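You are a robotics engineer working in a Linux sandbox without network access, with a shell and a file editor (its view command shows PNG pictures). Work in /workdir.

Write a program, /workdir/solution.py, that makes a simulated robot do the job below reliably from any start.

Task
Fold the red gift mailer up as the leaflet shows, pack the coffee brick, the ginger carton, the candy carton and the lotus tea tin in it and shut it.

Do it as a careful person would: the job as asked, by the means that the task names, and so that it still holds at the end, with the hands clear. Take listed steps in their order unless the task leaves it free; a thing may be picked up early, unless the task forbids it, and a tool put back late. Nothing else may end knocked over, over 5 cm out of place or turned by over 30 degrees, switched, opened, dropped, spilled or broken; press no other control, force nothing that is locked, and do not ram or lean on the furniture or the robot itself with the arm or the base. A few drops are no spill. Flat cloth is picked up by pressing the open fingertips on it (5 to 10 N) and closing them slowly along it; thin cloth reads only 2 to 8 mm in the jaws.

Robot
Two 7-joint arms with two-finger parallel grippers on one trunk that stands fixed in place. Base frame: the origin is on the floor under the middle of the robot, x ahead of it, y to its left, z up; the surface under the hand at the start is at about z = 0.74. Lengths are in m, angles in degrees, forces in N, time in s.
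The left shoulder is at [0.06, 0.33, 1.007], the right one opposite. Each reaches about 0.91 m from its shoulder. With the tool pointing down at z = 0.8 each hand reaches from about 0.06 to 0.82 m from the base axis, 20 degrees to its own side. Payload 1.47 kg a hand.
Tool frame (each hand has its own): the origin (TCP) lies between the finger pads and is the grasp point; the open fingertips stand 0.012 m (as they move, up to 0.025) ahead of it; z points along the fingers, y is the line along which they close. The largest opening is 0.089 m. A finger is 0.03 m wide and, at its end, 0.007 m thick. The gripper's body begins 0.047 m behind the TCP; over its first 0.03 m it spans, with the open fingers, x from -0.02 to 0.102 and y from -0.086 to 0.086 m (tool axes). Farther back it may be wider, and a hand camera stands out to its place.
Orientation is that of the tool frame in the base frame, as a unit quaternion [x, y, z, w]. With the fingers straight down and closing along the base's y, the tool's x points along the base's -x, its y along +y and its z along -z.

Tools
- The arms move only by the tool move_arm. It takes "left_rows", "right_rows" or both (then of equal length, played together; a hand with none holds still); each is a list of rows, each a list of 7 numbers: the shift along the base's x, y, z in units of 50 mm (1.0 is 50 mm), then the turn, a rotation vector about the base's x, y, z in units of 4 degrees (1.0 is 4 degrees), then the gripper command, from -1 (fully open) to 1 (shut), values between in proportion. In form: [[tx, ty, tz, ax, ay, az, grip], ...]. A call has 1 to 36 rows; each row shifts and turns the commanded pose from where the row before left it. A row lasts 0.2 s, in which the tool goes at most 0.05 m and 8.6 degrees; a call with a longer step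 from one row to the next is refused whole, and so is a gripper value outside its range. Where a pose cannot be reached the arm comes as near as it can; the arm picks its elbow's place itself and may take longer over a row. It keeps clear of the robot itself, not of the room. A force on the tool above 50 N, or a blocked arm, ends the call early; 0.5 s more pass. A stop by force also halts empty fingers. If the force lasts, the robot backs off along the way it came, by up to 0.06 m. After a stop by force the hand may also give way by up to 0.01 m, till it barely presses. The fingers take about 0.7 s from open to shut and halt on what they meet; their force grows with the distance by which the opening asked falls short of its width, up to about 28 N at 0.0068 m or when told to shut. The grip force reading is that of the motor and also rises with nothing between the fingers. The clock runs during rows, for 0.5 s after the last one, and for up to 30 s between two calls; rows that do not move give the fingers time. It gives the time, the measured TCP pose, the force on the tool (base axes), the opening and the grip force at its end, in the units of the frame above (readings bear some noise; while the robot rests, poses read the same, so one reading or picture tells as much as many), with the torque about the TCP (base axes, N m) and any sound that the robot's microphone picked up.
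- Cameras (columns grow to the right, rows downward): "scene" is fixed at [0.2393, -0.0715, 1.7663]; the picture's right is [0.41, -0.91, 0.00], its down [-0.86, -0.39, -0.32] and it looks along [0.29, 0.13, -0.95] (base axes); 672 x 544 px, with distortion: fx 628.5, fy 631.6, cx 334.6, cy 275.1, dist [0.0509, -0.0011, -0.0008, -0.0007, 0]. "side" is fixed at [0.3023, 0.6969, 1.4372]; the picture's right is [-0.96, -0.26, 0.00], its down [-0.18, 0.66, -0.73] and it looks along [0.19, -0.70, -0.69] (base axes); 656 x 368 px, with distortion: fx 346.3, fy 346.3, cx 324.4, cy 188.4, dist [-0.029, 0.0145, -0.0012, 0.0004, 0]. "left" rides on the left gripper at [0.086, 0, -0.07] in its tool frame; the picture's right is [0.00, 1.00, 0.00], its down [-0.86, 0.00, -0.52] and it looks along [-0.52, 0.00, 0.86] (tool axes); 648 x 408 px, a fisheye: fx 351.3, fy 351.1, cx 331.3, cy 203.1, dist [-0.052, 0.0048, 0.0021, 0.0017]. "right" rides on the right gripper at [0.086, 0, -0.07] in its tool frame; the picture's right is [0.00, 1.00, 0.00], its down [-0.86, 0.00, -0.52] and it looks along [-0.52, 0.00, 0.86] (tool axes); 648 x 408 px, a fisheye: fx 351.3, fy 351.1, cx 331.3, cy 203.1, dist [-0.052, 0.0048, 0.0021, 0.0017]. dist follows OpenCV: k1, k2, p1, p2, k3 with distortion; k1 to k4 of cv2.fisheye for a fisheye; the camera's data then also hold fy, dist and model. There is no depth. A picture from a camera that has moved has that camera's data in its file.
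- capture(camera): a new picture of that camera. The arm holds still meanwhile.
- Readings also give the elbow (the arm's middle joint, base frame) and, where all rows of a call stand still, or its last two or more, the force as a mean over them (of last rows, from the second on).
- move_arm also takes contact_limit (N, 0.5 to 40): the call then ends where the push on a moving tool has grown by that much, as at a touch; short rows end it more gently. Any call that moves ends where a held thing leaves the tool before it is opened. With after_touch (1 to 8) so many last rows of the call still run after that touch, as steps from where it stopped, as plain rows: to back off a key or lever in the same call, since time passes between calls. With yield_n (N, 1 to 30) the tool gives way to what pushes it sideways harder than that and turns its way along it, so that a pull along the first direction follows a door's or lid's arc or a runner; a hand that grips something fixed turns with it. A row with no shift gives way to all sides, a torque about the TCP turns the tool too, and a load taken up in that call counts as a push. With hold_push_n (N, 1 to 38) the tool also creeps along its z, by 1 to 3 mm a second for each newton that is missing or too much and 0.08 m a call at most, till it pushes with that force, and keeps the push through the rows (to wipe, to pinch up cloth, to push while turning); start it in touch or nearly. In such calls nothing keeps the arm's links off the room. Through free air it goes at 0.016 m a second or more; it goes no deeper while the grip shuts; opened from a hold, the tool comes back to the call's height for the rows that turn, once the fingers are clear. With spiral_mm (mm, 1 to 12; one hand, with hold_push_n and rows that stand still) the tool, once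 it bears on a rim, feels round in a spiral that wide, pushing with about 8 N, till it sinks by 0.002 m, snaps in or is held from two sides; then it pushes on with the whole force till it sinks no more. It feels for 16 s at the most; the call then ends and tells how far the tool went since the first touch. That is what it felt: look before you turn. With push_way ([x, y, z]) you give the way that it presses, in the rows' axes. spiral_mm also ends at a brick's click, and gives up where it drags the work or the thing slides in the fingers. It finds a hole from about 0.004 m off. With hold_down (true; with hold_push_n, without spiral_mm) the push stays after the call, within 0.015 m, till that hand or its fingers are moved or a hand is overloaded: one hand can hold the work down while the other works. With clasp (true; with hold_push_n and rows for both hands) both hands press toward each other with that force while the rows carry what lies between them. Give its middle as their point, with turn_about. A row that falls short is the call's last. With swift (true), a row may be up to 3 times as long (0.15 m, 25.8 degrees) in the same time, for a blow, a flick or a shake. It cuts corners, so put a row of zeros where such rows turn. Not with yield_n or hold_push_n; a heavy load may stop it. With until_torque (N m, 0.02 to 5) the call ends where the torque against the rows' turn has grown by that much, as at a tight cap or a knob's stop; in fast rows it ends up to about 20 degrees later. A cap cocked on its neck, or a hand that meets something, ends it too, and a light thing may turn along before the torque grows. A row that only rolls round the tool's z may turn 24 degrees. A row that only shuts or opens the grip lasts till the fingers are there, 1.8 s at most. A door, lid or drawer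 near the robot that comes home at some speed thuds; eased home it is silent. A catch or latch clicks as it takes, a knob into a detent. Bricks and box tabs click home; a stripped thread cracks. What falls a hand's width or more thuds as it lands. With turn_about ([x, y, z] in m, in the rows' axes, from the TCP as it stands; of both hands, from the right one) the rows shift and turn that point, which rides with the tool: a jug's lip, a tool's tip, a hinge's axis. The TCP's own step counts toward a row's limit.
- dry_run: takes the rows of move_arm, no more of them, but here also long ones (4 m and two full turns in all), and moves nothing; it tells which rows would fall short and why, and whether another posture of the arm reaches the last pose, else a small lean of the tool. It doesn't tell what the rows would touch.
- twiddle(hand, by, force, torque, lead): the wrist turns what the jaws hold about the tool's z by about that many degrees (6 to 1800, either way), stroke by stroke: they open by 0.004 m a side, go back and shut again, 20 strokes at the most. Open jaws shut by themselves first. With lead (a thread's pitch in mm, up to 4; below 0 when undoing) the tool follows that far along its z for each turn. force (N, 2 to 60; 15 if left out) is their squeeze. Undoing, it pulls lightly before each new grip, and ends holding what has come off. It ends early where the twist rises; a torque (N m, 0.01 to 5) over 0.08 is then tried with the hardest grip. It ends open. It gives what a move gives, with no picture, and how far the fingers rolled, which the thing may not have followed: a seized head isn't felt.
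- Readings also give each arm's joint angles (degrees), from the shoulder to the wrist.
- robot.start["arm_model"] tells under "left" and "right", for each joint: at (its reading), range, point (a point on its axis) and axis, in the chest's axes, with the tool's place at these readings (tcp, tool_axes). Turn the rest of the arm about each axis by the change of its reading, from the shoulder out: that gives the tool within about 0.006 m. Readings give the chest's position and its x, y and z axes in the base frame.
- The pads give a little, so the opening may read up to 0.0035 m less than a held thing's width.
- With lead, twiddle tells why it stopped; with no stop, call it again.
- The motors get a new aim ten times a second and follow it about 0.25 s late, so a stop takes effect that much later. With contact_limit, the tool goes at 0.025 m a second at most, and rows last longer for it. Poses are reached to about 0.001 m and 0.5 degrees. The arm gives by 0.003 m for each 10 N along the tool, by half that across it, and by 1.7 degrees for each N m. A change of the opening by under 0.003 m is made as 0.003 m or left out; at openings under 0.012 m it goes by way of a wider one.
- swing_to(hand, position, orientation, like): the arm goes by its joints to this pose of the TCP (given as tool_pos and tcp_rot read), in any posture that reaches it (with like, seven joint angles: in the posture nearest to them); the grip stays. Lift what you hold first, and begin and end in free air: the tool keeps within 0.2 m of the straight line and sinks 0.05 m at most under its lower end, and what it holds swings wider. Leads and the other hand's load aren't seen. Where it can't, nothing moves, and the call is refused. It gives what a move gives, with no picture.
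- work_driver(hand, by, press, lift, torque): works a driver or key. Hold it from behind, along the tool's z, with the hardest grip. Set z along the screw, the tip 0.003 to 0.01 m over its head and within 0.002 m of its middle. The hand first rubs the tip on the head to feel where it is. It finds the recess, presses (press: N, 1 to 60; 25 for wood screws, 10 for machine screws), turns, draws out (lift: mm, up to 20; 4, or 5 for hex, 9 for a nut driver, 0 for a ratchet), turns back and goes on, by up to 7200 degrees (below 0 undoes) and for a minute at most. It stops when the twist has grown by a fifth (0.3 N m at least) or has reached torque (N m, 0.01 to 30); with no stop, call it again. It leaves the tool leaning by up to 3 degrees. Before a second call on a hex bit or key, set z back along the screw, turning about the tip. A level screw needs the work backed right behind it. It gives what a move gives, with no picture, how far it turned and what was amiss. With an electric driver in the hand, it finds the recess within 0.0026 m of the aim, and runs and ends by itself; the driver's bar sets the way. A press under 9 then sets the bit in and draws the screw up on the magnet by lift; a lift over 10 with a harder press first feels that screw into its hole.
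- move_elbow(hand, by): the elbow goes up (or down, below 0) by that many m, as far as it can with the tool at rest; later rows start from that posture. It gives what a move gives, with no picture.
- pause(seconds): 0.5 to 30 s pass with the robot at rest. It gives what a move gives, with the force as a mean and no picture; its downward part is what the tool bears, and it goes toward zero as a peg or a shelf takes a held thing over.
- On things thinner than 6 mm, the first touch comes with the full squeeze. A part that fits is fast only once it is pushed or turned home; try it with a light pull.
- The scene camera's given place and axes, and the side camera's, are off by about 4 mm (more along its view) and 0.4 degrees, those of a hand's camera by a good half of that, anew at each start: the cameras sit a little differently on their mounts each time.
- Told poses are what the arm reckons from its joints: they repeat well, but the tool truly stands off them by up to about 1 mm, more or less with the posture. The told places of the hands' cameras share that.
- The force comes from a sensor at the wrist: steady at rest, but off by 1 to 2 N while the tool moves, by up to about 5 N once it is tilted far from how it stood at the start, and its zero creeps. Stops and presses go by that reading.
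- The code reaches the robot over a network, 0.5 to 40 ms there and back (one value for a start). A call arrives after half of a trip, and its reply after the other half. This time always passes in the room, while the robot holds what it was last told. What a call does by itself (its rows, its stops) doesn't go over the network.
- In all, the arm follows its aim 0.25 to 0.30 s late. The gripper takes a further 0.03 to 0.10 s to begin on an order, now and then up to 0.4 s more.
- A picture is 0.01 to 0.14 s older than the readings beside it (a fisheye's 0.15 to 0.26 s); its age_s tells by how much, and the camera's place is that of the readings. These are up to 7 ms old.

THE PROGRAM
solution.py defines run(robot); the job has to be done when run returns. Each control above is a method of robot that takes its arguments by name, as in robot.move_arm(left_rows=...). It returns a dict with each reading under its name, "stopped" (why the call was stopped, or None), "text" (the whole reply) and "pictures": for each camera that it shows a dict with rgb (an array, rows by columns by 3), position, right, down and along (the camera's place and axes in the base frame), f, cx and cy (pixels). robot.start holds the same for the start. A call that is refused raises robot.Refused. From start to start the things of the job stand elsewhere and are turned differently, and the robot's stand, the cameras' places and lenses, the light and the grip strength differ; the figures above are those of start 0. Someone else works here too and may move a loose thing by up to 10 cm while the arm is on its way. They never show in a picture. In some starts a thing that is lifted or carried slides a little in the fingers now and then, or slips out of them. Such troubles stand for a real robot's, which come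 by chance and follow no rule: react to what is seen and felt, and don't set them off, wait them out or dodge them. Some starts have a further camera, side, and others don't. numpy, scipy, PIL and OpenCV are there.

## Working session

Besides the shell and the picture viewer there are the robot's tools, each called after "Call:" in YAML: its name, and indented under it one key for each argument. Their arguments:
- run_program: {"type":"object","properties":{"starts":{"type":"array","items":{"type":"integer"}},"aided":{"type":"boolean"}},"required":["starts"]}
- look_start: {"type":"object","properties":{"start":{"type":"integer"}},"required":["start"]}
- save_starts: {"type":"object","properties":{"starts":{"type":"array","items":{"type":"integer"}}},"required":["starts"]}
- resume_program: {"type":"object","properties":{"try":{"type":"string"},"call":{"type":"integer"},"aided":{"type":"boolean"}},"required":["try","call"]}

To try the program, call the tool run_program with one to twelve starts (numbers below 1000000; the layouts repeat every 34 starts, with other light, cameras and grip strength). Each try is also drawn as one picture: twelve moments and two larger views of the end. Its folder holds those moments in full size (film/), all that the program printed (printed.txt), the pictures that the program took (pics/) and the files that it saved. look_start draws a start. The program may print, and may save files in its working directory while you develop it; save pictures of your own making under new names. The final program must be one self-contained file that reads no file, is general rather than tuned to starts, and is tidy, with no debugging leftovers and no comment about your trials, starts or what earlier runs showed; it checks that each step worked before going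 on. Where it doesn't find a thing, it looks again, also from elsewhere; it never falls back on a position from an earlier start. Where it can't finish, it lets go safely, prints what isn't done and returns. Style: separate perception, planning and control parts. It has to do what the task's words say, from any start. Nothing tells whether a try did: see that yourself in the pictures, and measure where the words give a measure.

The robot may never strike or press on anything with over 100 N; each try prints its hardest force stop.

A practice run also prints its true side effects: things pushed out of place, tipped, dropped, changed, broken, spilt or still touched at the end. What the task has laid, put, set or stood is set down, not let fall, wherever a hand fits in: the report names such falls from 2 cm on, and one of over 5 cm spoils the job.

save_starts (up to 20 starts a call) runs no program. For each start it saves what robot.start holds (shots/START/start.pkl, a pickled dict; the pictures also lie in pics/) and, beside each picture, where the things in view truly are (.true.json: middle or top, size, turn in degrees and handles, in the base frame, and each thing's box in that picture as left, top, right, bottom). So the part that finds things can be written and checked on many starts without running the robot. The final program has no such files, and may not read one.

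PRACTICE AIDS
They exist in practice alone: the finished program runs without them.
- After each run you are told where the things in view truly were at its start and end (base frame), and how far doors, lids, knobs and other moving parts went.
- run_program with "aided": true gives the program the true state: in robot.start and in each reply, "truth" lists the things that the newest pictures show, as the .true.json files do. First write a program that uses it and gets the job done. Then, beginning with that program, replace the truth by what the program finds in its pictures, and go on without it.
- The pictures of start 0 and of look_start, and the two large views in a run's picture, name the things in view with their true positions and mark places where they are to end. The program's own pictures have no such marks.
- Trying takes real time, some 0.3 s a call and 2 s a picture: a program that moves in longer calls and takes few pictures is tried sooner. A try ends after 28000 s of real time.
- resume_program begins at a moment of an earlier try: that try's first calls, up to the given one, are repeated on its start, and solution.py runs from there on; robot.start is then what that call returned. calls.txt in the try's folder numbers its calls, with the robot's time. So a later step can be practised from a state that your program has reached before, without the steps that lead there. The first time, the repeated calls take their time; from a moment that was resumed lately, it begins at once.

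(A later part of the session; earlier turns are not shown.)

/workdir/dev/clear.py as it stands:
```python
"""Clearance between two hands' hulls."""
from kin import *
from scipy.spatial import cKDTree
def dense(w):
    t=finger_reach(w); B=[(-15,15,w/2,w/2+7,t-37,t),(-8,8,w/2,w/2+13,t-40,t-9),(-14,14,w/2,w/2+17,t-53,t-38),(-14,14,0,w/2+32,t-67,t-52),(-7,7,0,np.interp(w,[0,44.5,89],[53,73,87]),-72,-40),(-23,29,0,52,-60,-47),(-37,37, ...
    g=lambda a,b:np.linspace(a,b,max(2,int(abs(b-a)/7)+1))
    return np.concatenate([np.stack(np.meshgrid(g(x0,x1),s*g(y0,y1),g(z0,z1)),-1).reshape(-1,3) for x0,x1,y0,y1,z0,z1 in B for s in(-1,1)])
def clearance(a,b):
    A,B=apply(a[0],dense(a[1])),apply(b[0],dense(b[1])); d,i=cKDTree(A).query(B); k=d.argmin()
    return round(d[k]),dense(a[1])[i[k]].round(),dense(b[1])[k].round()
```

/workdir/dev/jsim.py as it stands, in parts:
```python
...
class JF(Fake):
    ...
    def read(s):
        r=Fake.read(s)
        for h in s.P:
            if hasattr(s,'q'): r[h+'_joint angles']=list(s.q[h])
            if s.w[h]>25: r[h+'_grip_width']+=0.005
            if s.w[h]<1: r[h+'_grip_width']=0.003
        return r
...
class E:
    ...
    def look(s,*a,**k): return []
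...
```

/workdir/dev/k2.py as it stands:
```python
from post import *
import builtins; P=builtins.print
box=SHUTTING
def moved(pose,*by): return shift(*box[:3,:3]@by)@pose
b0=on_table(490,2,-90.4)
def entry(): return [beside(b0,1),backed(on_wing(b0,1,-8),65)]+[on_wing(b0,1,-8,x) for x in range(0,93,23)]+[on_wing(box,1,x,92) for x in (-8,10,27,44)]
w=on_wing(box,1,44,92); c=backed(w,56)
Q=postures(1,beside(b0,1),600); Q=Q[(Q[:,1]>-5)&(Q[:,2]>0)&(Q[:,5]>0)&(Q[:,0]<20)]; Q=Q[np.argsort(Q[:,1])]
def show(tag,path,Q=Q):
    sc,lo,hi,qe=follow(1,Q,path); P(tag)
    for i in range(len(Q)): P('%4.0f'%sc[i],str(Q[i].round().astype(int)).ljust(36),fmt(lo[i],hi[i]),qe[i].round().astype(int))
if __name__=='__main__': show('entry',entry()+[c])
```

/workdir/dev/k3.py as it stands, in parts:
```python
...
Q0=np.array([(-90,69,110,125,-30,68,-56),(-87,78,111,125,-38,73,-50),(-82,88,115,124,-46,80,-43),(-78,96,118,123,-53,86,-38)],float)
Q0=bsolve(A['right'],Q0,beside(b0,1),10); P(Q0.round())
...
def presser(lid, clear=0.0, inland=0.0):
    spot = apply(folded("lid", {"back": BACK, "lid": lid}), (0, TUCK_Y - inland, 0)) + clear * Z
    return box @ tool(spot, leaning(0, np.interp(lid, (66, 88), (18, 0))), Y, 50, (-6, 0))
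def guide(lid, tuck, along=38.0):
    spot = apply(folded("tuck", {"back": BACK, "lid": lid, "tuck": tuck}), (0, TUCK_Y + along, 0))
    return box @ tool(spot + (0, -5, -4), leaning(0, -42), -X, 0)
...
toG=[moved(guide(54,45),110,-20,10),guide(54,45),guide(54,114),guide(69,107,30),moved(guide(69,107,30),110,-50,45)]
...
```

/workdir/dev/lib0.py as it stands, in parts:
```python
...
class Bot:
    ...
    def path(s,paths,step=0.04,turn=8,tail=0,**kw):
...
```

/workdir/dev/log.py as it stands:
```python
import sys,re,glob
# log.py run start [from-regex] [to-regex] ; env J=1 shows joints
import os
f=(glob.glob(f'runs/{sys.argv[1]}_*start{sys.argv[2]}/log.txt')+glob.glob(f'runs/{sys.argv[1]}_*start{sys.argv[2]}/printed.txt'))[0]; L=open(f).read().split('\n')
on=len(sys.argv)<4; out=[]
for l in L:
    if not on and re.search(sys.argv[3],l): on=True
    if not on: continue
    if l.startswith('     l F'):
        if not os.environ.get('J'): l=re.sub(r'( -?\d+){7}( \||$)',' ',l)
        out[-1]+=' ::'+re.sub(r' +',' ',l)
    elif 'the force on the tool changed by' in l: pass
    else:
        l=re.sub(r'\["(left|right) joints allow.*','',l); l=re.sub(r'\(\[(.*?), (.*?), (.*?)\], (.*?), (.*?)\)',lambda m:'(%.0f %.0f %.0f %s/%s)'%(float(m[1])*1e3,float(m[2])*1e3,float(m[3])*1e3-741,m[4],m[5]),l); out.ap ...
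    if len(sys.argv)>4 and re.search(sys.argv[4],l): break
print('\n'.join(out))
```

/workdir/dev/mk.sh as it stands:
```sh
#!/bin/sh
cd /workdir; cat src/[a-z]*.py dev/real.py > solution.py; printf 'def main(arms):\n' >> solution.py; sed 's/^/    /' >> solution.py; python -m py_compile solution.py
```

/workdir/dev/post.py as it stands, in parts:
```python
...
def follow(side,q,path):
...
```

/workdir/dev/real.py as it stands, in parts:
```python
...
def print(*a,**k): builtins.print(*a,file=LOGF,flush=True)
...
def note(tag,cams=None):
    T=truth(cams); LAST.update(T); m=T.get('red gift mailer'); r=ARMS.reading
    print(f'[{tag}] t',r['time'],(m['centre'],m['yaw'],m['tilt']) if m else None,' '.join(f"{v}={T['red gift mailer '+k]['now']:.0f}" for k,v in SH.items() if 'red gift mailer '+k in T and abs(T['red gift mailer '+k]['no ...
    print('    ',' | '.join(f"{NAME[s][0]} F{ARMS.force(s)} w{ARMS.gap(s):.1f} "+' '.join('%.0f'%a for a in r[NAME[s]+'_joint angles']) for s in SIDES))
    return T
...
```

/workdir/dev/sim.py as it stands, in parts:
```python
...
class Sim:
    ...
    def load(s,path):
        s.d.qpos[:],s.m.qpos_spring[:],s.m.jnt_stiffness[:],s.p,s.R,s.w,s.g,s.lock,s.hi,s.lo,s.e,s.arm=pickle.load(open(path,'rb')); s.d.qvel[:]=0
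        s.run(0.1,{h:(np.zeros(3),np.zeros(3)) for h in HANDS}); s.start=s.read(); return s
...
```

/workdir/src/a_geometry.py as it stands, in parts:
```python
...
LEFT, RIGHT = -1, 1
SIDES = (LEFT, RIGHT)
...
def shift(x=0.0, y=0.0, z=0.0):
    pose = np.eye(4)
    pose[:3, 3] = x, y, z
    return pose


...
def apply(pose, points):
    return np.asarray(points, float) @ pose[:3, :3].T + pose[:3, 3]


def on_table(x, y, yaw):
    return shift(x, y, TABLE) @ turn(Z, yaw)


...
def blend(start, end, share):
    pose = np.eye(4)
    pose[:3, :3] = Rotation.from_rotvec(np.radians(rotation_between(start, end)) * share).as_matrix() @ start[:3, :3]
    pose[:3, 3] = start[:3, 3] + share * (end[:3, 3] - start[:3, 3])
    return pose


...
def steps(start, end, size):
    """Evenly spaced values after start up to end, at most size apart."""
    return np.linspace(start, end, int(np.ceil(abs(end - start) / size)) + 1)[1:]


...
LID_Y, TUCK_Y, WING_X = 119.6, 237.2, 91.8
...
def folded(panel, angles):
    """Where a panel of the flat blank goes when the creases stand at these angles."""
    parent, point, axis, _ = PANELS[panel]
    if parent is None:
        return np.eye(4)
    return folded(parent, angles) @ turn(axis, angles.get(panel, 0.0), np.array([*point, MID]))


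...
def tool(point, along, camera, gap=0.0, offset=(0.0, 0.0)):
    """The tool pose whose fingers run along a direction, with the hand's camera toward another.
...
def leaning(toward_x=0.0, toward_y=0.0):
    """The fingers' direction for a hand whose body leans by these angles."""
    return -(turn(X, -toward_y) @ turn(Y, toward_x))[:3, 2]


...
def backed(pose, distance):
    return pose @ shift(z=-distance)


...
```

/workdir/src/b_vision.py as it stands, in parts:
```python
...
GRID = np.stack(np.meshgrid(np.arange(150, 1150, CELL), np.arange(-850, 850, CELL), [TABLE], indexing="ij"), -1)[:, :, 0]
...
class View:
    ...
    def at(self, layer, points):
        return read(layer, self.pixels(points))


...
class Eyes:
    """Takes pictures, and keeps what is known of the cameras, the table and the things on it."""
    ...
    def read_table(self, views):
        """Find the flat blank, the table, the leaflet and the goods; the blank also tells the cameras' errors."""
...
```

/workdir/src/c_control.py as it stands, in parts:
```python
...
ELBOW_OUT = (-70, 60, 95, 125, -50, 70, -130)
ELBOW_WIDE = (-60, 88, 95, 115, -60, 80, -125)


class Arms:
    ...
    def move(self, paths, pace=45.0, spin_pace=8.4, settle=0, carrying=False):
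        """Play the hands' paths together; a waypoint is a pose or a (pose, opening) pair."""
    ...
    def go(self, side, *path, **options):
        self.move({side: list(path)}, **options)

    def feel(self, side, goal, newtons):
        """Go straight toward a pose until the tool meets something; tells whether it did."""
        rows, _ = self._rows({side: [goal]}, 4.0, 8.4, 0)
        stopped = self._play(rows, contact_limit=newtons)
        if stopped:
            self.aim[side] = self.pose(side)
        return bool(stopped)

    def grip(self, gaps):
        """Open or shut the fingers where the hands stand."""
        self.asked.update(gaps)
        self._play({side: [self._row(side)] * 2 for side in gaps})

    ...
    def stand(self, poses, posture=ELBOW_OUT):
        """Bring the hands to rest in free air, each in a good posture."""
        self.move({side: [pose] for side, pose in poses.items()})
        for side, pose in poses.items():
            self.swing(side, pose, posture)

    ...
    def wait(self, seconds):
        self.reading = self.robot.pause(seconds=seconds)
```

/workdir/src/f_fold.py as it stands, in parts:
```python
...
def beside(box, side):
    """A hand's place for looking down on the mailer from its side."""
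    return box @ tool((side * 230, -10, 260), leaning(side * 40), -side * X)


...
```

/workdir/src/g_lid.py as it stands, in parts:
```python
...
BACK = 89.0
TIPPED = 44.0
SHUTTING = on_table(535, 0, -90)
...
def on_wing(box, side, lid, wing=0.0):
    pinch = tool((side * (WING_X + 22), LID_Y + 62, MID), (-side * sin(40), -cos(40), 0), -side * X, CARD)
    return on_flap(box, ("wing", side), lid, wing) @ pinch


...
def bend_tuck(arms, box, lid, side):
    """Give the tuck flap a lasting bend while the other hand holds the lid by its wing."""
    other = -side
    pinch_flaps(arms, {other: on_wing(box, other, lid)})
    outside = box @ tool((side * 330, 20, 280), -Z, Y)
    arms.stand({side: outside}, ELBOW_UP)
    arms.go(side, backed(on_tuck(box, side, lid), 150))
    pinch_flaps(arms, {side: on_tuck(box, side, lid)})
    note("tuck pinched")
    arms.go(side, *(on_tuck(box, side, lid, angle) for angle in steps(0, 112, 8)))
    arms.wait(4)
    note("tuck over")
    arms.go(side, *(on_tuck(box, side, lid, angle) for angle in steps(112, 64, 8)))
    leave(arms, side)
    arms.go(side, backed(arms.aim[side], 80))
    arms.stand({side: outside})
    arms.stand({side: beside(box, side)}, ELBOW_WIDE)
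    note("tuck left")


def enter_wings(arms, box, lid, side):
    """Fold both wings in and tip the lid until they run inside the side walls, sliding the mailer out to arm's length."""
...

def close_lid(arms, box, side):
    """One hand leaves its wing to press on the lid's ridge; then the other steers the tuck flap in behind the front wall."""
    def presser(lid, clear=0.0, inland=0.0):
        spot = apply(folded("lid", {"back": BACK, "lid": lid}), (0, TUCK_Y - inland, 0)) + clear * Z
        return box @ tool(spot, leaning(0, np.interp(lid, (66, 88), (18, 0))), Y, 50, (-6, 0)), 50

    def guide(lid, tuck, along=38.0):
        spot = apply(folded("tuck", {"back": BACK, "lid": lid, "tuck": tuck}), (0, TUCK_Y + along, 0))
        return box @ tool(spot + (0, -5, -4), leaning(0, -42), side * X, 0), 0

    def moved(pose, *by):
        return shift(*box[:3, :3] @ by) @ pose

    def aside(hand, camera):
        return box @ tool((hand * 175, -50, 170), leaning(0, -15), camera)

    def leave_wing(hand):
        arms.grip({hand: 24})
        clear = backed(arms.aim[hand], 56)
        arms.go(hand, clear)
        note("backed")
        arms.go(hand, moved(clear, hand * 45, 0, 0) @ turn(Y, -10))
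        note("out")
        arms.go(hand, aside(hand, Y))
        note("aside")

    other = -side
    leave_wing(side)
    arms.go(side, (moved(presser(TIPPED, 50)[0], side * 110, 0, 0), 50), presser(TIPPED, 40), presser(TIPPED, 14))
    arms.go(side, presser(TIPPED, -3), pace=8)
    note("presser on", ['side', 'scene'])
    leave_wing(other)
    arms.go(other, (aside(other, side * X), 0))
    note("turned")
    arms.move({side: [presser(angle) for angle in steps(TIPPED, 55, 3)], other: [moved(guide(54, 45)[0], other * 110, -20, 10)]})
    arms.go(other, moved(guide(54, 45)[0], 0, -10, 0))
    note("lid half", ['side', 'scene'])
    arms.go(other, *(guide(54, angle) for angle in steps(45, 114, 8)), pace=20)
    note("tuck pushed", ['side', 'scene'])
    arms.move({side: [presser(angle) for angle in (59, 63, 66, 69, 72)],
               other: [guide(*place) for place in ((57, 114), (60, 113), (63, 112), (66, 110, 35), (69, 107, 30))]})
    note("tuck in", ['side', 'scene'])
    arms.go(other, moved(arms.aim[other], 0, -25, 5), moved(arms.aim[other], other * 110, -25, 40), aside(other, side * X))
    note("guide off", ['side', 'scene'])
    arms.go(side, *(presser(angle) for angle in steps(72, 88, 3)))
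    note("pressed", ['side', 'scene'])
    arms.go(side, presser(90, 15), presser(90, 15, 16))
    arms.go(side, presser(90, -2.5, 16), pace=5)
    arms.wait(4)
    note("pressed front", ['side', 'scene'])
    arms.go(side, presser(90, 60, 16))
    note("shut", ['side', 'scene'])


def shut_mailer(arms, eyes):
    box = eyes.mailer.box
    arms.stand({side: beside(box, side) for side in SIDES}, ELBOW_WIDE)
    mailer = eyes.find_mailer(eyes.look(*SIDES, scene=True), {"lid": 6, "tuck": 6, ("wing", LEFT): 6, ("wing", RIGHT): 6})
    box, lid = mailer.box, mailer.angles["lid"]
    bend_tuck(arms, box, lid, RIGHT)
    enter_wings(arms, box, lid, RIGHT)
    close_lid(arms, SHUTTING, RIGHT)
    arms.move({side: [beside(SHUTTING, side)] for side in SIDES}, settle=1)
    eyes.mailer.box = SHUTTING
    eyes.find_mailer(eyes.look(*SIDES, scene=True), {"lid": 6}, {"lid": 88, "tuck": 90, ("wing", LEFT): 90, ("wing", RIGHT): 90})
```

```bash
cd /workdir/dev && cat > k4.py <<'EOF'
from k2 import *
exec(open('k3.py').read().split("for name,s in")[0].split('\n',1)[1])
for name,ex in (('reverse',[moved(on_wing(box,1,l,wg),*d) for l,wg,d in ((44,92,(45,-50,0)),(27,92,(55,-45,0)),(10,92,(60,-30,0)),(0,70,(60,-20,0)),(0,35,(60,-10,0)),(0,0,(60,0,0)))]),
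  ('reverse2',[moved(on_wing(box,1,l,wg),*d) for l,wg,d in ((35,92,(45,-50,0)),(10,92,(50,-20,0)),(-10,92,(60,-30,0)),(-15,60,(60,-40,0)),(-10,0,(60,-50,0)))]),
  ('pitch',[moved(c,45,0,0),box@tool((145,-20,130),leaning(0,-55),Y),box@tool((160,10,170),leaning(0,-30),Y),box@tool((170,0,170),leaning(0,0),Y)]),
  ('pitchin',[moved(c,45,0,0),box@tool((145,-20,130),leaning(-10,-55),Y),box@tool((160,10,170),leaning(-15,-20),Y)]),
  ):
    show(name+' exit',[c]+ex,Q); s=ex[-1]
    Q2=follow(1,Q,[c]+ex)[3]
    if name!='reverse2': show('  presser',[s]+toP,Q2); show('  guide',[s]+toG,Q2)
EOF
python k4.py | cut -c1-4,42-170
```

```text
[[-9
 [-8
 [-8
 [-7
reve
   5    -26..12      0..57     18..41    58..157 -154..-112    -70..90    79..168 sing 9 low 112 step 12 elb 263 [ -12   57   18   58
   3    -36..-3      0..56      8..61    59..158 -144..-101    -72..97    75..163 sing 5 low 112 step 15 elb 296 [  -7   56    8   59
  17   -74..-17     33..81     62..93   107..160  -149..-49    19..107   -55..152 sing 60 low 112 step 10 elb 349 [-63  81  89 107 -4
  14   -75..-25     54..88     65..95   106..161  -161..-56    39..115   -52..140 sing 87 low 112 step 8 elb 398 [-63  88  94 106 -56
  pr
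-178    -12..69     44..84    -93..18     31..68  -162..-94   -95..-66    79..175 sing 9 low 242 step 11 elb 78 [ 69  84 -93  68 -94 
-178     -7..69     44..84     -93..8     31..68  -155..-94   -95..-67    75..175 sing 9 low 242 step 11 elb 78 [ 69  84 -93  68 -94 
  34    -63..-4     43..81     63..89    67..112   -49..-28     59..96    -55..67 sing 69 low 241 step 6 elb 300 [-16  43  64 108 -45
  30    -63..-6     50..88     70..94    67..111   -57..-35     64..99    -52..71 sing 70 low 241 step 6 elb 306 [-20  50  71 107 -53
  gu
-135   -14..130      5..57    -93..21    58..135 -175..-154   -70..-15    76..131 sing 25 low 200 step 34 elb 94 [ 130   33  -91  135
 -70    -7..130      5..56     -92..9    59..135 -175..-144   -72..-15    70..131 sing 26 low 200 step 34 elb 94 [ 130   33  -91  135
 -22   -76..-16     11..81    66..117   107..155   -99..-49     36..61    -55..32 sing 41 low 200 step 19 elb 329 [-76  29 117 155 -9
  25   -73..-24     40..88    78..110   106..156  -106..-56     52..68    -52..28 sing 100 low 200 step 8 elb 371 [ -66   44  109  15
reve
   6    -47..12      3..33     32..56   110..156   -132..37     10..90   -93..164 sing 35 low 119 step 16 elb 263 [-45  33  53 110  1
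  13    -71..-3      4..72     54..85   109..157  -134..-34     14..97   -57..160 sing 34 low 119 step 14 elb 296 [-64  72  85 109 -3
  22   -72..-17     36..89     64..94   107..159  -144..-51    47..107   -47..149 sing 72 low 119 step 8 elb 349 [-64  89  94 107 -51
  19   -70..-25     56..98    67..100   106..161  -156..-59    62..115   -43..137 sing 89 low 119 step 7 elb 398 [-62  98 100 106 -59
pitc
 -17    -13..12     -6..25     19..41   113..158   -133..-3     10..90    21..168 sing 37 low 119 step 24 elb 263 [  1   8  19 113  -
 -29    -38..-3     -8..32     30..63   113..159   -137..-5      6..97    22..163 sing 29 low 119 step 27 elb 287 [-10   9  30 113  -
  20   -73..-17     33..49    64..102   109..161  -147..-50    49..107    53..152 sing 67 low 119 step 9 elb 349 [-53  49  91 109 -50
  15   -67..-25     54..65    67..105   108..162  -160..-63    71..115    60..140 sing 84 low 119 step 7 elb 398 [-50  65 100 108 -63
  pr
  26      1..19      8..39     19..23    69..113    -11..-1     47..90     21..45 sing 72 low 241 step 6 elb 248 [ 19  24  21 111 -11
  30    -10..11      9..40     30..32    69..113    -17..-5     48..91     22..49 sing 71 low 241 step 6 elb 260 [ 10  26  30 111 -17
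  35    -53..-7     49..60     73..91    67..109   -57..-38    67..100     51..73 sing 70 low 241 step 6 elb 309 [-21  53  74 107 -57
  36    -50..-8     64..71    85..100    65..108   -69..-50    79..106     58..78 sing 73 low 241 step 6 elb 315 [-24  67  85 106 -69
  gu
  21      -2..7    -16..18     19..44   113..155    -92..-3     14..59      5..33 sing 43 low 200 step 6 elb 282 [ -2 -15  36 155 -83
  15    -26..-4    -21..24     30..66   113..156    -96..-5      7..59      2..32 sing 30 low 200 step 10 elb 263 [-20 -21  53 156 -7
  26   -69..-23     33..49    76..111   109..155  -104..-50     56..78     18..53 sing 88 low 200 step 9 elb 360 [ -69   38  111  155
  25   -61..-27     56..65    84..108   108..156  -112..-63     76..91     15..60 sing 113 low 200 step 6 elb 398 [ -61   58  106  15
pitc
   7     -5..12     -3..25     33..41   123..158  -133..-34     31..90    47..168 sing 78 low 119 step 10 elb 263 [ -5   4  33 123 -3
  12    -27..-3     -4..32     53..62   123..159  -137..-37     29..97    49..163 sing 62 low 119 step 10 elb 294 [-25   6  55 123 -3
  20   -58..-17     33..46     64..98   119..161  -147..-70    67..107    68..152 sing 68 low 119 step 7 elb 349 [-49  42  93 119 -70
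  15   -54..-25     54..62    67..102   118..162  -160..-83    87..115    71..140 sing 85 low 119 step 5 elb 398 [-45  62 101 118 -83
  pr
  32      -6..9      4..41     33..36    69..123    -34..-7     48..91     30..51 sing 70 low 241 step 6 elb 265 [  7  27  34 110 -19
  34     -25..1      6..47     50..56    68..123   -37..-17     50..93     37..59 sing 69 low 241 step 6 elb 284 [ -7  33  50 110 -32
  36    -49..-7     42..63     77..93    66..119   -70..-42    71..102     53..75 sing 71 low 241 step 6 elb 312 [-23  57  77 107 -61
  37    -45..-8     62..76    89..101    65..118   -83..-55    85..110     61..80 sing 74 low 241 step 6 elb 315 [-25  74  89 105 -75
  gu
  21      -5..4    -17..18     33..47   123..155   -93..-34     13..48     14..47 sing 41 low 200 step 6 elb 285 [ -5 -16  39 155 -82
 -13   -72..-18     -31..6    51..112   123..158   -75..-37      1..50      6..50 sing 25 low 200 step 21 elb 155 [-27 -27  60 158 -6
  26   -68..-23     36..47    77..110   119..155  -105..-70     59..78     18..68 sing 94 low 200 step 8 elb 365 [ -68   41  110  155
  25   -60..-27     58..64    85..108   118..156  -113..-83     79..96     14..71 sing 114 low 200 step 6 elb 402 [ -60   61  106  15
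```

```bash
cd /workdir/dev && cat > k5.py <<'EOF'
from k2 import *
exec(open('k3.py').read().split("for name,s in")[0].split('\n',1)[1])
e2=[beside(b0,1),backed(on_wing(b0,1,-8),65),on_wing(b0,1,-8)]+[on_wing(box,1,-8,x) for x in range(0,93,23)]+[on_wing(box,1,x,92) for x in (-8,10,27,44)]+[c]
show('entry',entry()+[c],Q0); show('slide first',e2,Q0)
Q=follow(1,Q0,e2)[3]
ex=[moved(c,45,0,0),box@tool((150,-20,130),leaning(-10,-55),Y),box@tool((170,10,170),leaning(-15,-20),Y)]
show('exit',[c]+ex,Q); Q2=follow(1,Q,[c]+ex)[3]; s=ex[-1]
show('presser',[s]+toP,Q2)
show('guide',[s,box@tool((170,-10,170),leaning(0,-20),-X),moved(guide(54,45),90,-10,20)]+toG[1:]+[beside(box,1)],Q2)
from clear import clearance
for p in ex+[blend(ex[1],ex[2],.5),box@tool((170,-10,170),leaning(0,-20),-X),moved(guide(54,45),90,-10,20),blend(ex[2],box@tool((170,-10,170),leaning(0,-20),-X),.5)]: P(clearance((p,24),(presser(44),50)),clearance((p,24),(on_wing(box,-1,44,92),3)))
EOF
python k5.py | cut -c1-4,42-170
```

```text
[[-9
 [-8
 [-8
 [-7
entr
  11    -90..12      6..70    36..110   107..152  -137..-30      4..90   -56..164 sing 25 low 112 step 10 elb 263 [  12   25   41  15
  16    -87..-3     15..78    48..111   106..153  -142..-38     16..97   -50..159 sing 55 low 112 step 8 elb 296 [  -3   32   54  153
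  17   -82..-17     40..89    59..115   105..155  -150..-46    42..107   -43..149 sing 91 low 112 step 7 elb 349 [ -17   46   64  155
  14   -78..-25     58..98    64..118   104..156  -161..-53    57..115   -39..137 sing 100 low 112 step 6 elb 398 [ -25   60   67  15
slid
   9    -90..18     11..71    29..110    98..152  -136..-30      9..88   -56..166 sing 46 low 112 step 11 elb 254 [  18   23   36  15
  15    -87..-1     16..79    47..111    97..153  -141..-38     20..96   -51..160 sing 70 low 112 step 8 elb 293 [  -1   31   53  153
  17   -82..-16     39..89    58..115    96..154  -149..-46    42..107   -46..150 sing 90 low 112 step 7 elb 345 [ -16   45   64  154
  15   -78..-25     57..98    64..118    96..156  -160..-53    56..114   -42..138 sing 99 low 112 step 6 elb 394 [ -25   59   67  156
exit
   5      1..18     -3..23     25..36   124..158  -132..-33     30..88    46..170 sing 78 low 119 step 10 elb 254 [  2   3  25 124 -3
  11    -25..-1     -5..31     51..60   124..159  -137..-35     28..96    47..164 sing 63 low 119 step 10 elb 293 [-23   4  51 124 -3
  21   -60..-16     31..45     64..99   120..160  -147..-69    64..107    67..153 sing 66 low 119 step 7 elb 345 [-51  40  94 120 -69
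  16   -56..-25     52..60    67..102   119..162  -159..-82    85..114    70..141 sing 84 low 119 step 5 elb 394 [-48  60 101 119 -82
pres
  29      0..13      3..40     25..29    69..124    -33..-4     47..91     28..48 sing 71 low 241 step 6 elb 256 [ 13  25  27 111 -15
  34     -23..2      4..46     47..52    68..124   -35..-15     48..93     36..58 sing 69 low 241 step 6 elb 281 [ -5  32  47 110 -30
  35    -51..-7     40..62     75..94    66..120   -69..-40    69..101     52..74 sing 71 low 241 step 6 elb 311 [-22  56  76 107 -59
  37    -48..-8     60..74    88..101    65..119   -82..-54    83..109     60..79 sing 74 low 241 step 6 elb 315 [-25  72  88 105 -73
guid
 -11    -37..87    -27..28    -85..78   117..160    -98..19      3..65    -96..46 sing 27 low 200 step 19 elb 252 [ 87 -22 -85 117  1
 -12    -65..55     -38..4   -63..110   114..164    -35..42     -4..76   -112..47 sing 44 low 200 step 20 elb 134 [  55    1  -63  11
  25   -86..-24     39..80    78..111   114..156  -106..-42     54..77    -50..67 sing 99 low 200 step 8 elb 371 [-78  80 110 114 -42
  24   -80..-28     60..91    86..115   113..157  -114..-52     70..94    -43..70 sing 114 low 200 step 6 elb 406 [-73  91 115 113 -5
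(95,5.,  32.,  23.])) (106, array([ -7., -64., -40.]), array([ -7.,  54., -72.]))
(48,7.,  75., -72.])) (116, array([  7., -64., -56.]), array([ 29.,  52., -60.]))
(18,7.,  75., -40.])) (160, array([ -7., -64., -40.]), array([ 29.,  52., -47.]))
(29,7.,  75., -40.])) (133, array([ -7., -64., -40.]), array([ 29.,  52., -47.]))
(30,37.,   45., -100.])) (150, array([103., -16., -63.]), array([103.,  16., -63.]))
(62,  32.,  23.])) (51, array([103., -16., -63.]), array([  45.,   45., -150.]))
(23,22.,   45., -121.])) (171, array([  7., -64., -40.]), array([ 29.,  52., -60.]))
```

```bash
cd /workdir && python - <<'EOF'
p='src/g_lid.py'; s=open(p).read()
a=s.index("    def aside(hand, camera):"); b=s.index('    note("lid half"')
s=s[:a]+'''    def leave_wing(hand):
        arms.grip({hand: 24})
        clear = backed(arms.aim[hand], 56)
        arms.go(hand, clear, moved(clear, hand * 45, 0, 0), box @ tool((hand * 160, -30, 130), leaning(-hand * 10, -55), Y),
                box @ tool((hand * 195, -5, 170), leaning(-hand * 15, -20), Y))
        note("aside")

    other = -side
    aside = box @ tool((other * 185, -20, 170), leaning(0, -20), side * X)
    leave_wing(side)
    arms.go(side, (moved(presser(TIPPED, 50)[0], side * 110, 0, 0), 50), presser(TIPPED, 40), presser(TIPPED, 14))
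    arms.go(side, presser(TIPPED, -3), pace=8)
    note("presser on", ['side', 'scene'])
    leave_wing(other)
    arms.go(other, (aside, 0))
    note("turned")
    arms.move({side: [presser(angle) for angle in steps(TIPPED, 55, 3)], other: [moved(guide(54, 45)[0], other * 90, -20, 20)]})
    arms.go(other, moved(guide(54, 45)[0], 0, -10, 0))
'''+s[b:]
s=s.replace("aside(other, side * X))\n    note(\"guide off\"","aside)\n    note(\"guide off\"")
s=s.replace("ELBOW_WIDE","ELBOW_LOW")
open(p,'w').write(s)
p='src/c_control.py'; s=open(p).read()
s=s.replace("ELBOW_WIDE = (-60, 88, 95, 115, -60, 80, -125)\n","ELBOW_WIDE = (-60, 88, 95, 115, -60, 80, -125)\nELBOW_LOW = (-81, 90, 116, 124, -48, 81, -132)\n")
open(p,'w').write(s)
EOF
sh dev/mk.sh <<'EOF'
box=on_table(489.9,1.9,-90.4); lid=-8
arms.stand({side: beside(box, side) for side in SIDES}, ELBOW_LOW)
note('stood')
bend_tuck(arms, box, lid, RIGHT)
enter_wings(arms, box, lid, RIGHT)
close_lid(arms, SHUTTING, RIGHT)
arms.move({side: [beside(SHUTTING, side)] for side in SIDES}, settle=1)
eyes.look(*SIDES,scene=True)
note('end')
EOF
cat > dev/jl.sh <<'EOF'
#!/bin/sh
# short log with joints
J=1 python /workdir/dev/log.py "$@" | sed 's/ R[oti]=[0-9]*//g; s/ L[oti]=[0-9]*//g; s/ [lr][fb]=[0-9]*//g' | cut -c1-200
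EOF
```

```text
(no output)
```

Call:
resume_program:
  try: "056_start17"
  call: 440
  aided: true

```text
start 17: the program ran to its end; ended at 601 s after 64 calls; force stops 1, the hardest at 58 N; side effects: tet box lid is still touched; picture: runs/059_start17/film.png
truly, at the start (base frame, m): red gift mailer middle [0.642, -0.044, 0.741], turned 89.0 degrees; coffee brick middle [0.385, 0.282, 0.753], turned -152.0 degrees; red gift mailer inside top [0.638, -0.043, 0.743], turned 89.0 degrees; ginger carton middle [0.601, 0.307, 0.752], turned -127.0 degrees; candy carton middle [0.384, -0.369, 0.751], turned -85.0 degrees; lotus tea tin middle [0.582, -0.35, 0.753], turned 77.0 degrees; red gift mailer right lid wing middle [0.466, 0.075, 0.741], turned to 0.0 degrees (shut 90.0, open 0.0); red gift mailer left lid wing middle [0.46, -0.153, 0.741], turned to 0.0 degrees (shut 90.0, open 0.0); red gift mailer right back ear middle [0.557, 0.085, 0.741], turned to 0.0 degrees (shut 90.0, open 0.0); red gift mailer left back ear middle [0.55, -0.168, 0.741], turned to 0.0 degrees (shut 90.0, open 0.0); red gift mailer lid middle [0.464, -0.039, 0.741], turned to -0.0 degrees (shut 90.0, open 0.0); red gift mailer tuck flap middle [0.379, -0.037, 0.741], turned to -0.0 degrees (shut 90.0, open 0.0); red gift mailer right inner wall middle [0.648, 0.155, 0.741], turned to 0.0 degrees (shut 90.0, open 0.0); red gift mailer right wall top middle [0.647, 0.122, 0.741], turned to 0.0 degrees (shut 90.0, open 0.0); red gift mailer right outer wall middle [0.646, 0.089, 0.741], turned to -0.0 degrees (shut 90.0, open 0.0); red gift mailer back wall middle [0.552, -0.041, 0.741], turned to -0.0 degrees (shut 90.0, open 0.0)
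truly, at the end (base frame, m): red gift mailer middle [0.541, 0.001, 0.741], turned -90.0 degrees; coffee brick middle [0.506, 0.036, 0.756], turned -90.0 degrees; red gift mailer inside top [0.545, 0.001, 0.743], turned -90.0 degrees; ginger carton middle [0.571, -0.039, 0.755], turned 90.0 degrees; candy carton middle [0.513, -0.045, 0.754], turned -90.0 degrees; lotus tea tin middle [0.567, 0.049, 0.756], turned 136.0 degrees; red gift mailer tuck flap middle [0.474, 0.001, 0.827], turned to 64.4 degrees (shut 90.0, open 0.0); red gift mailer lid middle [0.547, 0.001, 0.823], turned to 68.4 degrees (shut 90.0, open 0.0); red gift mailer front wall middle [0.48, 0.001, 0.771], turned to 88.9 degrees (shut 90.0, open 0.0); red gift mailer right lid wing middle [0.538, -0.092, 0.803], turned to 88.3 degrees (shut 90.0, open 0.0); red gift mailer left lid wing middle [0.538, 0.093, 0.803], turned to 88.3 degrees (shut 90.0, open 0.0); red gift mailer right wall top middle [0.541, -0.099, 0.8], turned to 91.7 degrees (shut 90.0, open 0.0); red gift mailer left wall top middle [0.541, 0.101, 0.8], turned to 91.2 degrees (shut 90.0, open 0.0); red gift mailer right front ear middle [0.507, -0.099, 0.77], turned to 89.5 degrees (shut 90.0, open 0.0); red gift mailer back wall middle [0.602, 0.001, 0.771], turned to 89.6 degrees (shut 90.0, open 0.0); red gift mailer right inner wall middle [0.541, -0.096, 0.771], turned to 87.6 degrees (shut 90.0, open 0.0)
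truly, parts that move: red gift mailer right lid wing turns from 90 (shut) to 0 (open) degrees: 0 at the start, 0 to 91.8 on the way, 88.3 at the end; red gift mailer left lid wing turns from 90 (shut) to 0 (open) degrees: 0 at the start, -0.4 to 92 on the way, 88.3 at the end; red gift mailer right back ear turns from 90 (shut) to 0 (open) degrees: 0 at the start, 0 to 89.5 on the way, 89.5 at the end; red gift mailer left back ear turns from 90 (shut) to 0 (open) degrees: 0 at the start, 0 to 89.5 on the way, 89.5 at the end; red gift mailer lid turns from 90 (shut) to 0 (open) degrees: -0 at the start, -9.6 to 68.8 on the way, 68.4 at the end; red gift mailer tuck flap turns from 90 (shut) to 0 (open) degrees: -0 at the start, -0 to 111.2 on the way, 64.4 at the end; red gift mailer right inner wall turns from 90 (shut) to 0 (open) degrees: 0 at the start, 0 to 87.6 on the way, 87.6 at the end; red gift mailer right wall top turns from 90 (shut) to 0 (open) degrees: 0 at the start, 0 to 92.3 on the way, 91.7 at the end
TROUBLE a move was stopped: stopped in row 6 (right hand): the force on the tool passed its limit at 58 N (the readings are from after the stop); the commanded pose is now the measured one
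```

```bash
cd /workdir && sh dev/jl.sh 059 17
```

```text
[stood] t 523.3 (489 2 0 -90.0/0) :: l F[-1.2 -0.5 -1.1] w76.4 -82 87 114 122 -46 81 -44 | r F[ 0.3 -0.1 -1.6] w56.4 -82 87 114 123 -46 80 -43
[tuck pinched] t 540.0 (490 3 1 -91.0/0) L=-9 :: l F[-1. -0.4 -1.2] w2.9 -57 89 94 108 -55 68 -42 | r F[ 0.5 0.1 -2. ] w2.9 -2 24 6 110 74 74 59
[tuck over] t 548.0 (492 2 1 -90.0/0) L=-8 T=111 :: l F[-1.1 -1.3 -1. ] w3.1 -57 89 94 108 -55 68 -42 | r F[ 0.3 0. -2.1] w3.1 -3 25 6 134 112 84 -83
[tuck left] t 562.5 (492 2 1 -90.0/0) F=89 B=90 L=-9 T=64 :: l F[-1.2 0.1 -1.4] w2.9 -57 89 94 108 -55 68 -42 | r F[ 0.3 0.1 -1.4] w29.9 -82 88 115 124 -47 80 -43
[wings pinched] t 566.6 (491 2 1 -90.0/0) L=-9 :: l F[-1.2 -0.2 -1.5] w2.9 -57 89 94 108 -55 68 -42 | r F[ 0.5 0.1 -1.5] w2.9 -58 88 93 109 -55 67 -41
[wings in] t 569.6 (490 2 0 -90.0/0) L=-10 T=64 rw=92 lw=92 :: l F[ 0.8 -2.6 0.9] w2.9 -49 47 90 130 -89 60 90 | r F[ 0. 1.4 -0.9] w3.1 -48 48 90 129 -89 62 91
[slid] t 571.2 (534 0 0 -90.0/0) L=-8 T=64 rw=92 lw=92 :: l F[ 1.1 -2. 0. ] w2.9 -43 50 85 122 -90 61 87 | r F[ 0.1 1.2 -0.9] w3.1 -43 50 85 122 -90 61 87
[lid tipped] t 573.7 (538 0 0 -90.0/0) rw=92 lw=92 :: l F[ 2.2 -3.5 0.1] w2.9 -18 46 59 147 -150 99 147 | r F[0.1 0.8 0.4] w3.1 -18 46 58 148 -150 99 147
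[aside] t 578.1 (538 0 0 -90.0/0) F=90 B=91 L=41 T=64 lw=92 :: l F[ 1.3 -2.7 1.2] w2.9 -18 46 59 147 -150 99 147 | r F[ 0.1 0.4 -0.3] w23.9 -60 43 100 125 -70 77 66
[presser on] t 581.9 (538 0 0 -90.0/0) F=90 L=41 T=64 rw=87 lw=92 :: l F[ 1.7 -3.5 -1.2] w2.9 -18 46 58 147 -150 100 147 | r F[-0.6 0. 5.1] w50.4 -9 62 75 71 -43 96 58
[aside] t 586.6 (538 0 0 -90.0/0) F=90 B=91 L=42 T=62 rw=87 lw=87 :: l F[ 0.4 -0.8 0.8] w23.9 -60 42 99 125 -70 76 66 | r F[0. 1.5 2. ] w49.9 -9 62 75 72 -43 96 58
[turned] t 589.5 (538 0 0 -90.0/0) F=90 B=91 L=43 T=62 rw=87 lw=87 :: l F[ 0.8 -0.6 0.5] w0.0 -70 60 107 133 -76 74 -20 | r F[0. 1. 1.9] w49.9 -9 62 75 72 -43 96 58
[lid half] t 592.5 (537 0 0 -90.0/0) F=90 B=91 L=52 T=62 rw=88 lw=88 :: l F[ 1.7 -1.6 0.2] w0.0 -32 42 92 136 -98 70 25 | r F[0.9 1.7 0.8] w49.9 -12 62 77 78 -44 93 61
[tuck pushed] t 594.9 (542 0 0 -90.0/0) F=90 L=53 T=104 rw=88 lw=88 :: l F[-1.8 -1.1 1.5] w0.0 -27 45 82 132 -104 67 25 | r F[1.5 0.9 0.5] w49.9 -12 62 77 78 -44 93 61
[tuck in] t 596.6 (542 0 1 -90.0/0) F=85 L=64 T=96 rw=88 lw=88 :: l F[-0.6 -1.1 2.8] w0.0 -25 46 79 134 -106 67 28 | r F[ 5.7 -2.9 19.4] w52.0 -17 60 77 89 -48 85 65
[guide off] t 598.8 (542 0 1 -90.0/1) F=85 B=91 L=64 T=95 rw=88 lw=88 :: l F[ 0.4 -0.9 0. ] w0.0 -72 55 106 133 -73 69 -22 | r F[ 3.6 -2.6 19.6] w52.0 -17 60 77 90 -48 85 65
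 >> 600.5 stops so far: 1, the hardest at 58 N / stopped in row 6 (right hand): the force on the tool passed its limit at 58 N (the readings are from after the stop); the commanded pose is now the mea
TROUBLE a move was stopped: stopped in row 6 (right hand): the force on the tool passed its limit at 58 N (the readings are from after the stop); the commanded pose is now the measured one
[trouble] t 600.5 (541 1 0 -90.0/0) F=89 B=90 L=68 T=65 rw=88 lw=88 :: l F[ 1. -0.7 0.8] w0.0 -72 55 106 133 -73 69 -22 | r F[-1.8 0.1 0.8] w49.1 -20 55 78 100 -54 77 70
```

```bash
cd /workdir && python - <<'EOF'
p='src/g_lid.py'; s=open(p).read()
a=s.index("def close_lid"); b=s.index("def shut_mailer")
s=s[:a]+'''def close_lid(arms, box, side):
    """One hand leaves its wing to press the lid down; then the other steers the tuck flap in behind the front wall."""
    def presser(lid, clear=0.0, out=76.0):
        spot = apply(folded("lid", {"back": BACK, "lid": lid}), (0, LID_Y + out, -clear))
        return box @ tool(spot, leaning(0, np.interp(lid, (66, 88), (10, 0))), Y, 50, (-15, 0))

    def guide(lid, tuck, along=38.0):
        spot = apply(folded("tuck", {"back": BACK, "lid": lid, "tuck": tuck}), (0, TUCK_Y + along, 0))
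        return box @ tool(spot + (0, -5, -4), leaning(0, -42), side * X)

    def moved(pose, *by):
        return shift(*box[:3, :3] @ by) @ pose

    def leave_wing(hand):
        arms.grip({hand: 24})
        clear = backed(arms.aim[hand], 56)
        arms.go(hand, clear, moved(clear, hand * 45, 0, 0), box @ tool((hand * 160, -30, 130), leaning(-hand * 10, -55), Y),
                box @ tool((hand * 195, -5, 170), leaning(-hand * 15, -20), Y))

    other = -side
    aside = box @ tool((other * 185, -20, 170), leaning(0, -20), side * X)
    leave_wing(side)
    above = presser(TIPPED, 30)
    arms.go(side, (moved(above, side * 130, 0, 40), 50), moved(above, 0, 0, 30), above)
    arms.go(side, presser(TIPPED, 6), presser(TIPPED + 3), pace=10)
    note("presser on", ['side', 'scene'])
    leave_wing(other)
    arms.go(other, (aside, 0))
    note("turned")
    arms.move({side: [presser(angle) for angle in steps(TIPPED + 3, 57, 3)], other: [moved(guide(54, 45), other * 90, -20, 20)]})
    arms.go(other, moved(guide(54, 45), 0, -10, 0))
    note("lid half", ['side', 'scene'])
    arms.go(other, *(guide(54, angle) for angle in steps(45, 120, 8)), pace=20)
    note("tuck pushed", ['side', 'scene'])
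    arms.move({side: [presser(angle) for angle in (60, 64, 68, 72, 76)],
               other: [guide(*place) for place in ((57, 120), (60, 120), (63, 119), (66, 117, 35), (69, 113, 30))]})
    note("tuck in", ['side', 'scene'])
    arms.go(other, moved(arms.aim[other], 0, -25, 5), moved(arms.aim[other], other * 110, -25, 40), aside)
    note("guide off", ['side', 'scene'])
    eyes.look(other, scene=True)
    print(arms.feel(side, presser(91), 14))
    note("pressed", ['side', 'scene'])
    arms.go(side, presser(86, 15), presser(86, 15, 102))
    print(arms.feel(side, presser(90, -3, 102), 10))
    arms.wait(4)
    note("pressed front", ['side', 'scene'])
    arms.go(side, presser(90, 60, 102))
    note("shut", ['side', 'scene'])


'''+s[b:]
open(p,'w').write(s)
EOF
sh dev/mk.sh <<'EOF'
box=on_table(489.9,1.9,-90.4); lid=-8
arms.stand({side: beside(box, side) for side in SIDES}, ELBOW_LOW)
bend_tuck(arms, box, lid, RIGHT)
enter_wings(arms, box, lid, RIGHT)
close_lid(arms, SHUTTING, RIGHT)
arms.move({side: [beside(SHUTTING, side)] for side in SIDES}, settle=1)
eyes.look(*SIDES,scene=True)
note('end')
arms.wait(30); note('30 s')
EOF
```

```text
(no output)
```

Call:
resume_program:
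  try: "056_start17"
  call: 440
  aided: true

```text
start 17: the program ran to its end; ended at 652 s after 79 calls; force stops 0; side effects: none; picture: runs/060_start17/film.png
truly, at the start (base frame, m): red gift mailer middle [0.642, -0.044, 0.741], turned 89.0 degrees; coffee brick middle [0.385, 0.282, 0.753], turned -152.0 degrees; red gift mailer inside top [0.638, -0.043, 0.743], turned 89.0 degrees; ginger carton middle [0.601, 0.307, 0.752], turned -127.0 degrees; candy carton middle [0.384, -0.369, 0.751], turned -85.0 degrees; lotus tea tin middle [0.582, -0.35, 0.753], turned 77.0 degrees; red gift mailer right lid wing middle [0.466, 0.075, 0.741], turned to 0.0 degrees (shut 90.0, open 0.0); red gift mailer left lid wing middle [0.46, -0.153, 0.741], turned to 0.0 degrees (shut 90.0, open 0.0); red gift mailer right back ear middle [0.557, 0.085, 0.741], turned to 0.0 degrees (shut 90.0, open 0.0); red gift mailer left back ear middle [0.55, -0.168, 0.741], turned to 0.0 degrees (shut 90.0, open 0.0); red gift mailer lid middle [0.464, -0.039, 0.741], turned to -0.0 degrees (shut 90.0, open 0.0); red gift mailer tuck flap middle [0.379, -0.037, 0.741], turned to -0.0 degrees (shut 90.0, open 0.0); red gift mailer right inner wall middle [0.648, 0.155, 0.741], turned to 0.0 degrees (shut 90.0, open 0.0); red gift mailer right wall top middle [0.647, 0.122, 0.741], turned to 0.0 degrees (shut 90.0, open 0.0); red gift mailer right outer wall middle [0.646, 0.089, 0.741], turned to -0.0 degrees (shut 90.0, open 0.0); red gift mailer back wall middle [0.552, -0.041, 0.741], turned to -0.0 degrees (shut 90.0, open 0.0)
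truly, at the end (base frame, m): red gift mailer middle [0.536, 0.0, 0.741], turned -90.0 degrees; red gift mailer left wall top middle [0.536, 0.1, 0.8], turned to 91.2 degrees (shut 90.0, open 0.0); red gift mailer right wall top middle [0.536, -0.1, 0.8], turned to 92.2 degrees (shut 90.0, open 0.0); red gift mailer left lid wing middle [0.535, 0.093, 0.779], turned to 88.8 degrees (shut 90.0, open 0.0); red gift mailer right lid wing middle [0.535, -0.092, 0.779], turned to 88.8 degrees (shut 90.0, open 0.0); red gift mailer left outer wall middle [0.536, 0.104, 0.771], turned to 89.5 degrees (shut 90.0, open 0.0); red gift mailer right outer wall middle [0.536, -0.103, 0.771], turned to 89.5 degrees (shut 90.0, open 0.0); red gift mailer left inner wall middle [0.536, 0.097, 0.771], turned to 88.1 degrees (shut 90.0, open 0.0); red gift mailer right inner wall middle [0.536, -0.096, 0.771], turned to 87.1 degrees (shut 90.0, open 0.0); red gift mailer lid middle [0.536, 0.0, 0.801], turned to 88.1 degrees (shut 90.0, open 0.0); red gift mailer tuck flap middle [0.478, 0.0, 0.776], turned to 91.5 degrees (shut 90.0, open 0.0); red gift mailer front wall middle [0.475, 0.0, 0.771], turned to 89.1 degrees (shut 90.0, open 0.0); red gift mailer back wall middle [0.596, 0.0, 0.771], turned to 91.3 degrees (shut 90.0, open 0.0)
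truly, parts that move: red gift mailer right lid wing turns from 90 (shut) to 0 (open) degrees: 0 at the start, 0 to 91.8 on the way, 88.8 at the end; red gift mailer left lid wing turns from 90 (shut) to 0 (open) degrees: 0 at the start, -0.6 to 92.1 on the way, 88.8 at the end; red gift mailer right back ear turns from 90 (shut) to 0 (open) degrees: 0 at the start, 0 to 89.5 on the way, 89.5 at the end; red gift mailer left back ear turns from 90 (shut) to 0 (open) degrees: 0 at the start, 0 to 89.5 on the way, 89.5 at the end; red gift mailer lid turns from 90 (shut) to 0 (open) degrees: -0 at the start, -9.5 to 88.1 on the way, 88.1 at the end; red gift mailer tuck flap turns from 90 (shut) to 0 (open) degrees: -0 at the start, -0 to 117.4 on the way, 91.5 at the end; red gift mailer right inner wall turns from 90 (shut) to 0 (open) degrees: 0 at the start, 0 to 87.1 on the way, 87.1 at the end; red gift mailer right wall top turns from 90 (shut) to 0 (open) degrees: 0 at the start, 0 to 92.3 on the way, 92.2 at the end
```

```bash
cd /workdir && python dev/log.py 060 17 "lid tipped" | sed 's/ R[oti]=[0-9]*//g; s/ L[oti]=[0-9]*//g; s/ [lr][fb]=[0-9]*//g' | cut -c1-170
```

```text
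[lid tipped] t 582.8 (539 1 0 -90.0/0) rw=92 lw=92 :: l F[ 2.6 -3.9 -0.1] w2.9 r F[-0.3 0.2 0.5] w3.1 
[presser on] t 590.9 (538 0 0 -90.0/0) B=91 L=41 T=64 rw=87 lw=92 :: l F[ 0.3 -3.4 -2.1] w2.9 r F[4.4 0.6 5.1] w50.4 
[turned] t 598.1 (537 0 0 -90.0/0) F=90 B=91 L=44 T=59 rw=87 lw=87 :: l F[ 0.7 -0.9 0.6] w0.0 r F[0.8 0.2 2. ] w49.9 
[lid half] t 601.1 (536 0 0 -90.0/0) F=90 B=91 L=53 T=59 rw=88 lw=88 :: l F[ 1.3 -1.5 0.5] w0.0 r F[1.5 1.6 2.1] w49.9 
[tuck pushed] t 603.8 (536 0 0 -90.0/0) F=90 B=91 L=54 T=117 rw=88 lw=88 :: l F[-2.6 -1.8 1.9] w0.0 r F[2.2 0.8 1.5] w49.9 
[tuck in] t 605.5 (537 0 0 -90.0/0) F=90 B=91 L=69 T=106 rw=88 lw=88 :: l F[-3.7 -1.4 -2.2] w0.0 r F[4. 0.1 7. ] w50.4 
[guide off] t 607.7 (536 0 0 -90.0/0) F=90 B=91 L=73 T=102 rw=88 lw=88 :: l F[ 0.8 -0.6 0.6] w0.0 r F[0.1 0.9 2.2] w49.9 
False
[pressed] t 609.6 (536 0 0 -90.0/0) F=89 B=91 L=87 T=92 rw=89 lw=89 :: l F[ 0.8 -0.6 0.8] w0.0 r F[0.3 1.8 3.3] w49.9 
False
[pressed front] t 617.1 (536 0 0 -90.0/0) F=89 B=91 L=88 T=92 rw=89 lw=89 :: l F[ 0.6 -0.7 0.5] w0.0 r F[ 0.6 -1. 2.5] w50.4 
[shut] t 618.2 (536 0 0 -90.0/0) F=89 B=91 L=88 T=92 rw=89 lw=89 :: l F[ 0.5 -0.8 0.6] w0.0 r F[ 0.3 0.5 -0.8] w49.9 
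[end] t 621.5 (536 0 0 -90.0/0) F=89 B=91 L=88 T=92 rw=89 lw=89 :: l F[-0.8 -0.5 -1.2] w0.0 r F[ 0.2 0.1 -1.3] w49.9 
[30 s] t 652.3 (536 0 0 -90.0/0) F=89 B=91 L=88 T=92 rw=89 lw=89 :: l F[-0.7 -0.5 -1.1] w0.0 r F[ 0.3 0.1 -1.3] w49.9 
```

```bash
cd /workdir && sed -i 's/presser(90, -3, 102), 10/presser(90, -7, 102), 10/; s/guide(54, 45)/guide(54, 40)/g; s/steps(45, 120, 8)/steps(40, 120, 8)/' src/g_lid.py && cat > dev/sv.py <<'EOF'
import pickle,glob,numpy as np,cv2
def survey(s,run=None):
    f=sorted(glob.glob(f'/workdir/runs/{run or "05[256]"}_start{s}/survey.pkl'))[-1]; return pickle.load(open(f,'rb'))
def sheet(ims,cols,path='view/c.png',size=None):
    ims=[cv2.resize(i,size,interpolation=cv2.INTER_AREA) if size else i for i in ims]; ims+=[ims[0]*0]*(-len(ims)%cols)
    cv2.imwrite(path,np.vstack([np.hstack(ims[i:i+cols]) for i in range(0,len(ims),cols)])[...,::-1])
def view(G,o):
    s={'left':-1,'right':1}.get(o['cam']); return G['View'](o['cam'],o['pic'],G['finger_hulls'](o['hands'][s],o['gaps'][s]) if s else ())
EOF
python - <<'EOF'
import sys; sys.path.insert(0,'dev')
from kin import *
import kin,sv
G=kin.__dict__; G['report']=lambda *a:None
S=sv.survey(12,'056')[:7]; V=[sv.view(G,o) for o in S]
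e=Eyes(None,None); e.read_table(V); print(list(e.goods))
R=[v for v in V if v.camera=='right']
m=np.dstack([(e.table.inland>10)*120,e.table.leaflet*255,np.clip(sum(v.at(v.like['candy carton'],GRID+15*Z) for v in V if v.camera!='scene'),0,3)*85]).astype(np.uint8)[::-1,::-1]
sv.sheet([o['pic']['rgb'] for o in S if o['cam']=='right']+[np.dstack([v.like['candy carton']*255,v.wood*128,v.wood*0]).astype(np.uint8) for v in R]+[m],3,size=(486,306))
EOF
```

```text
['coffee brick', 'ginger carton', 'lotus tea tin']
```

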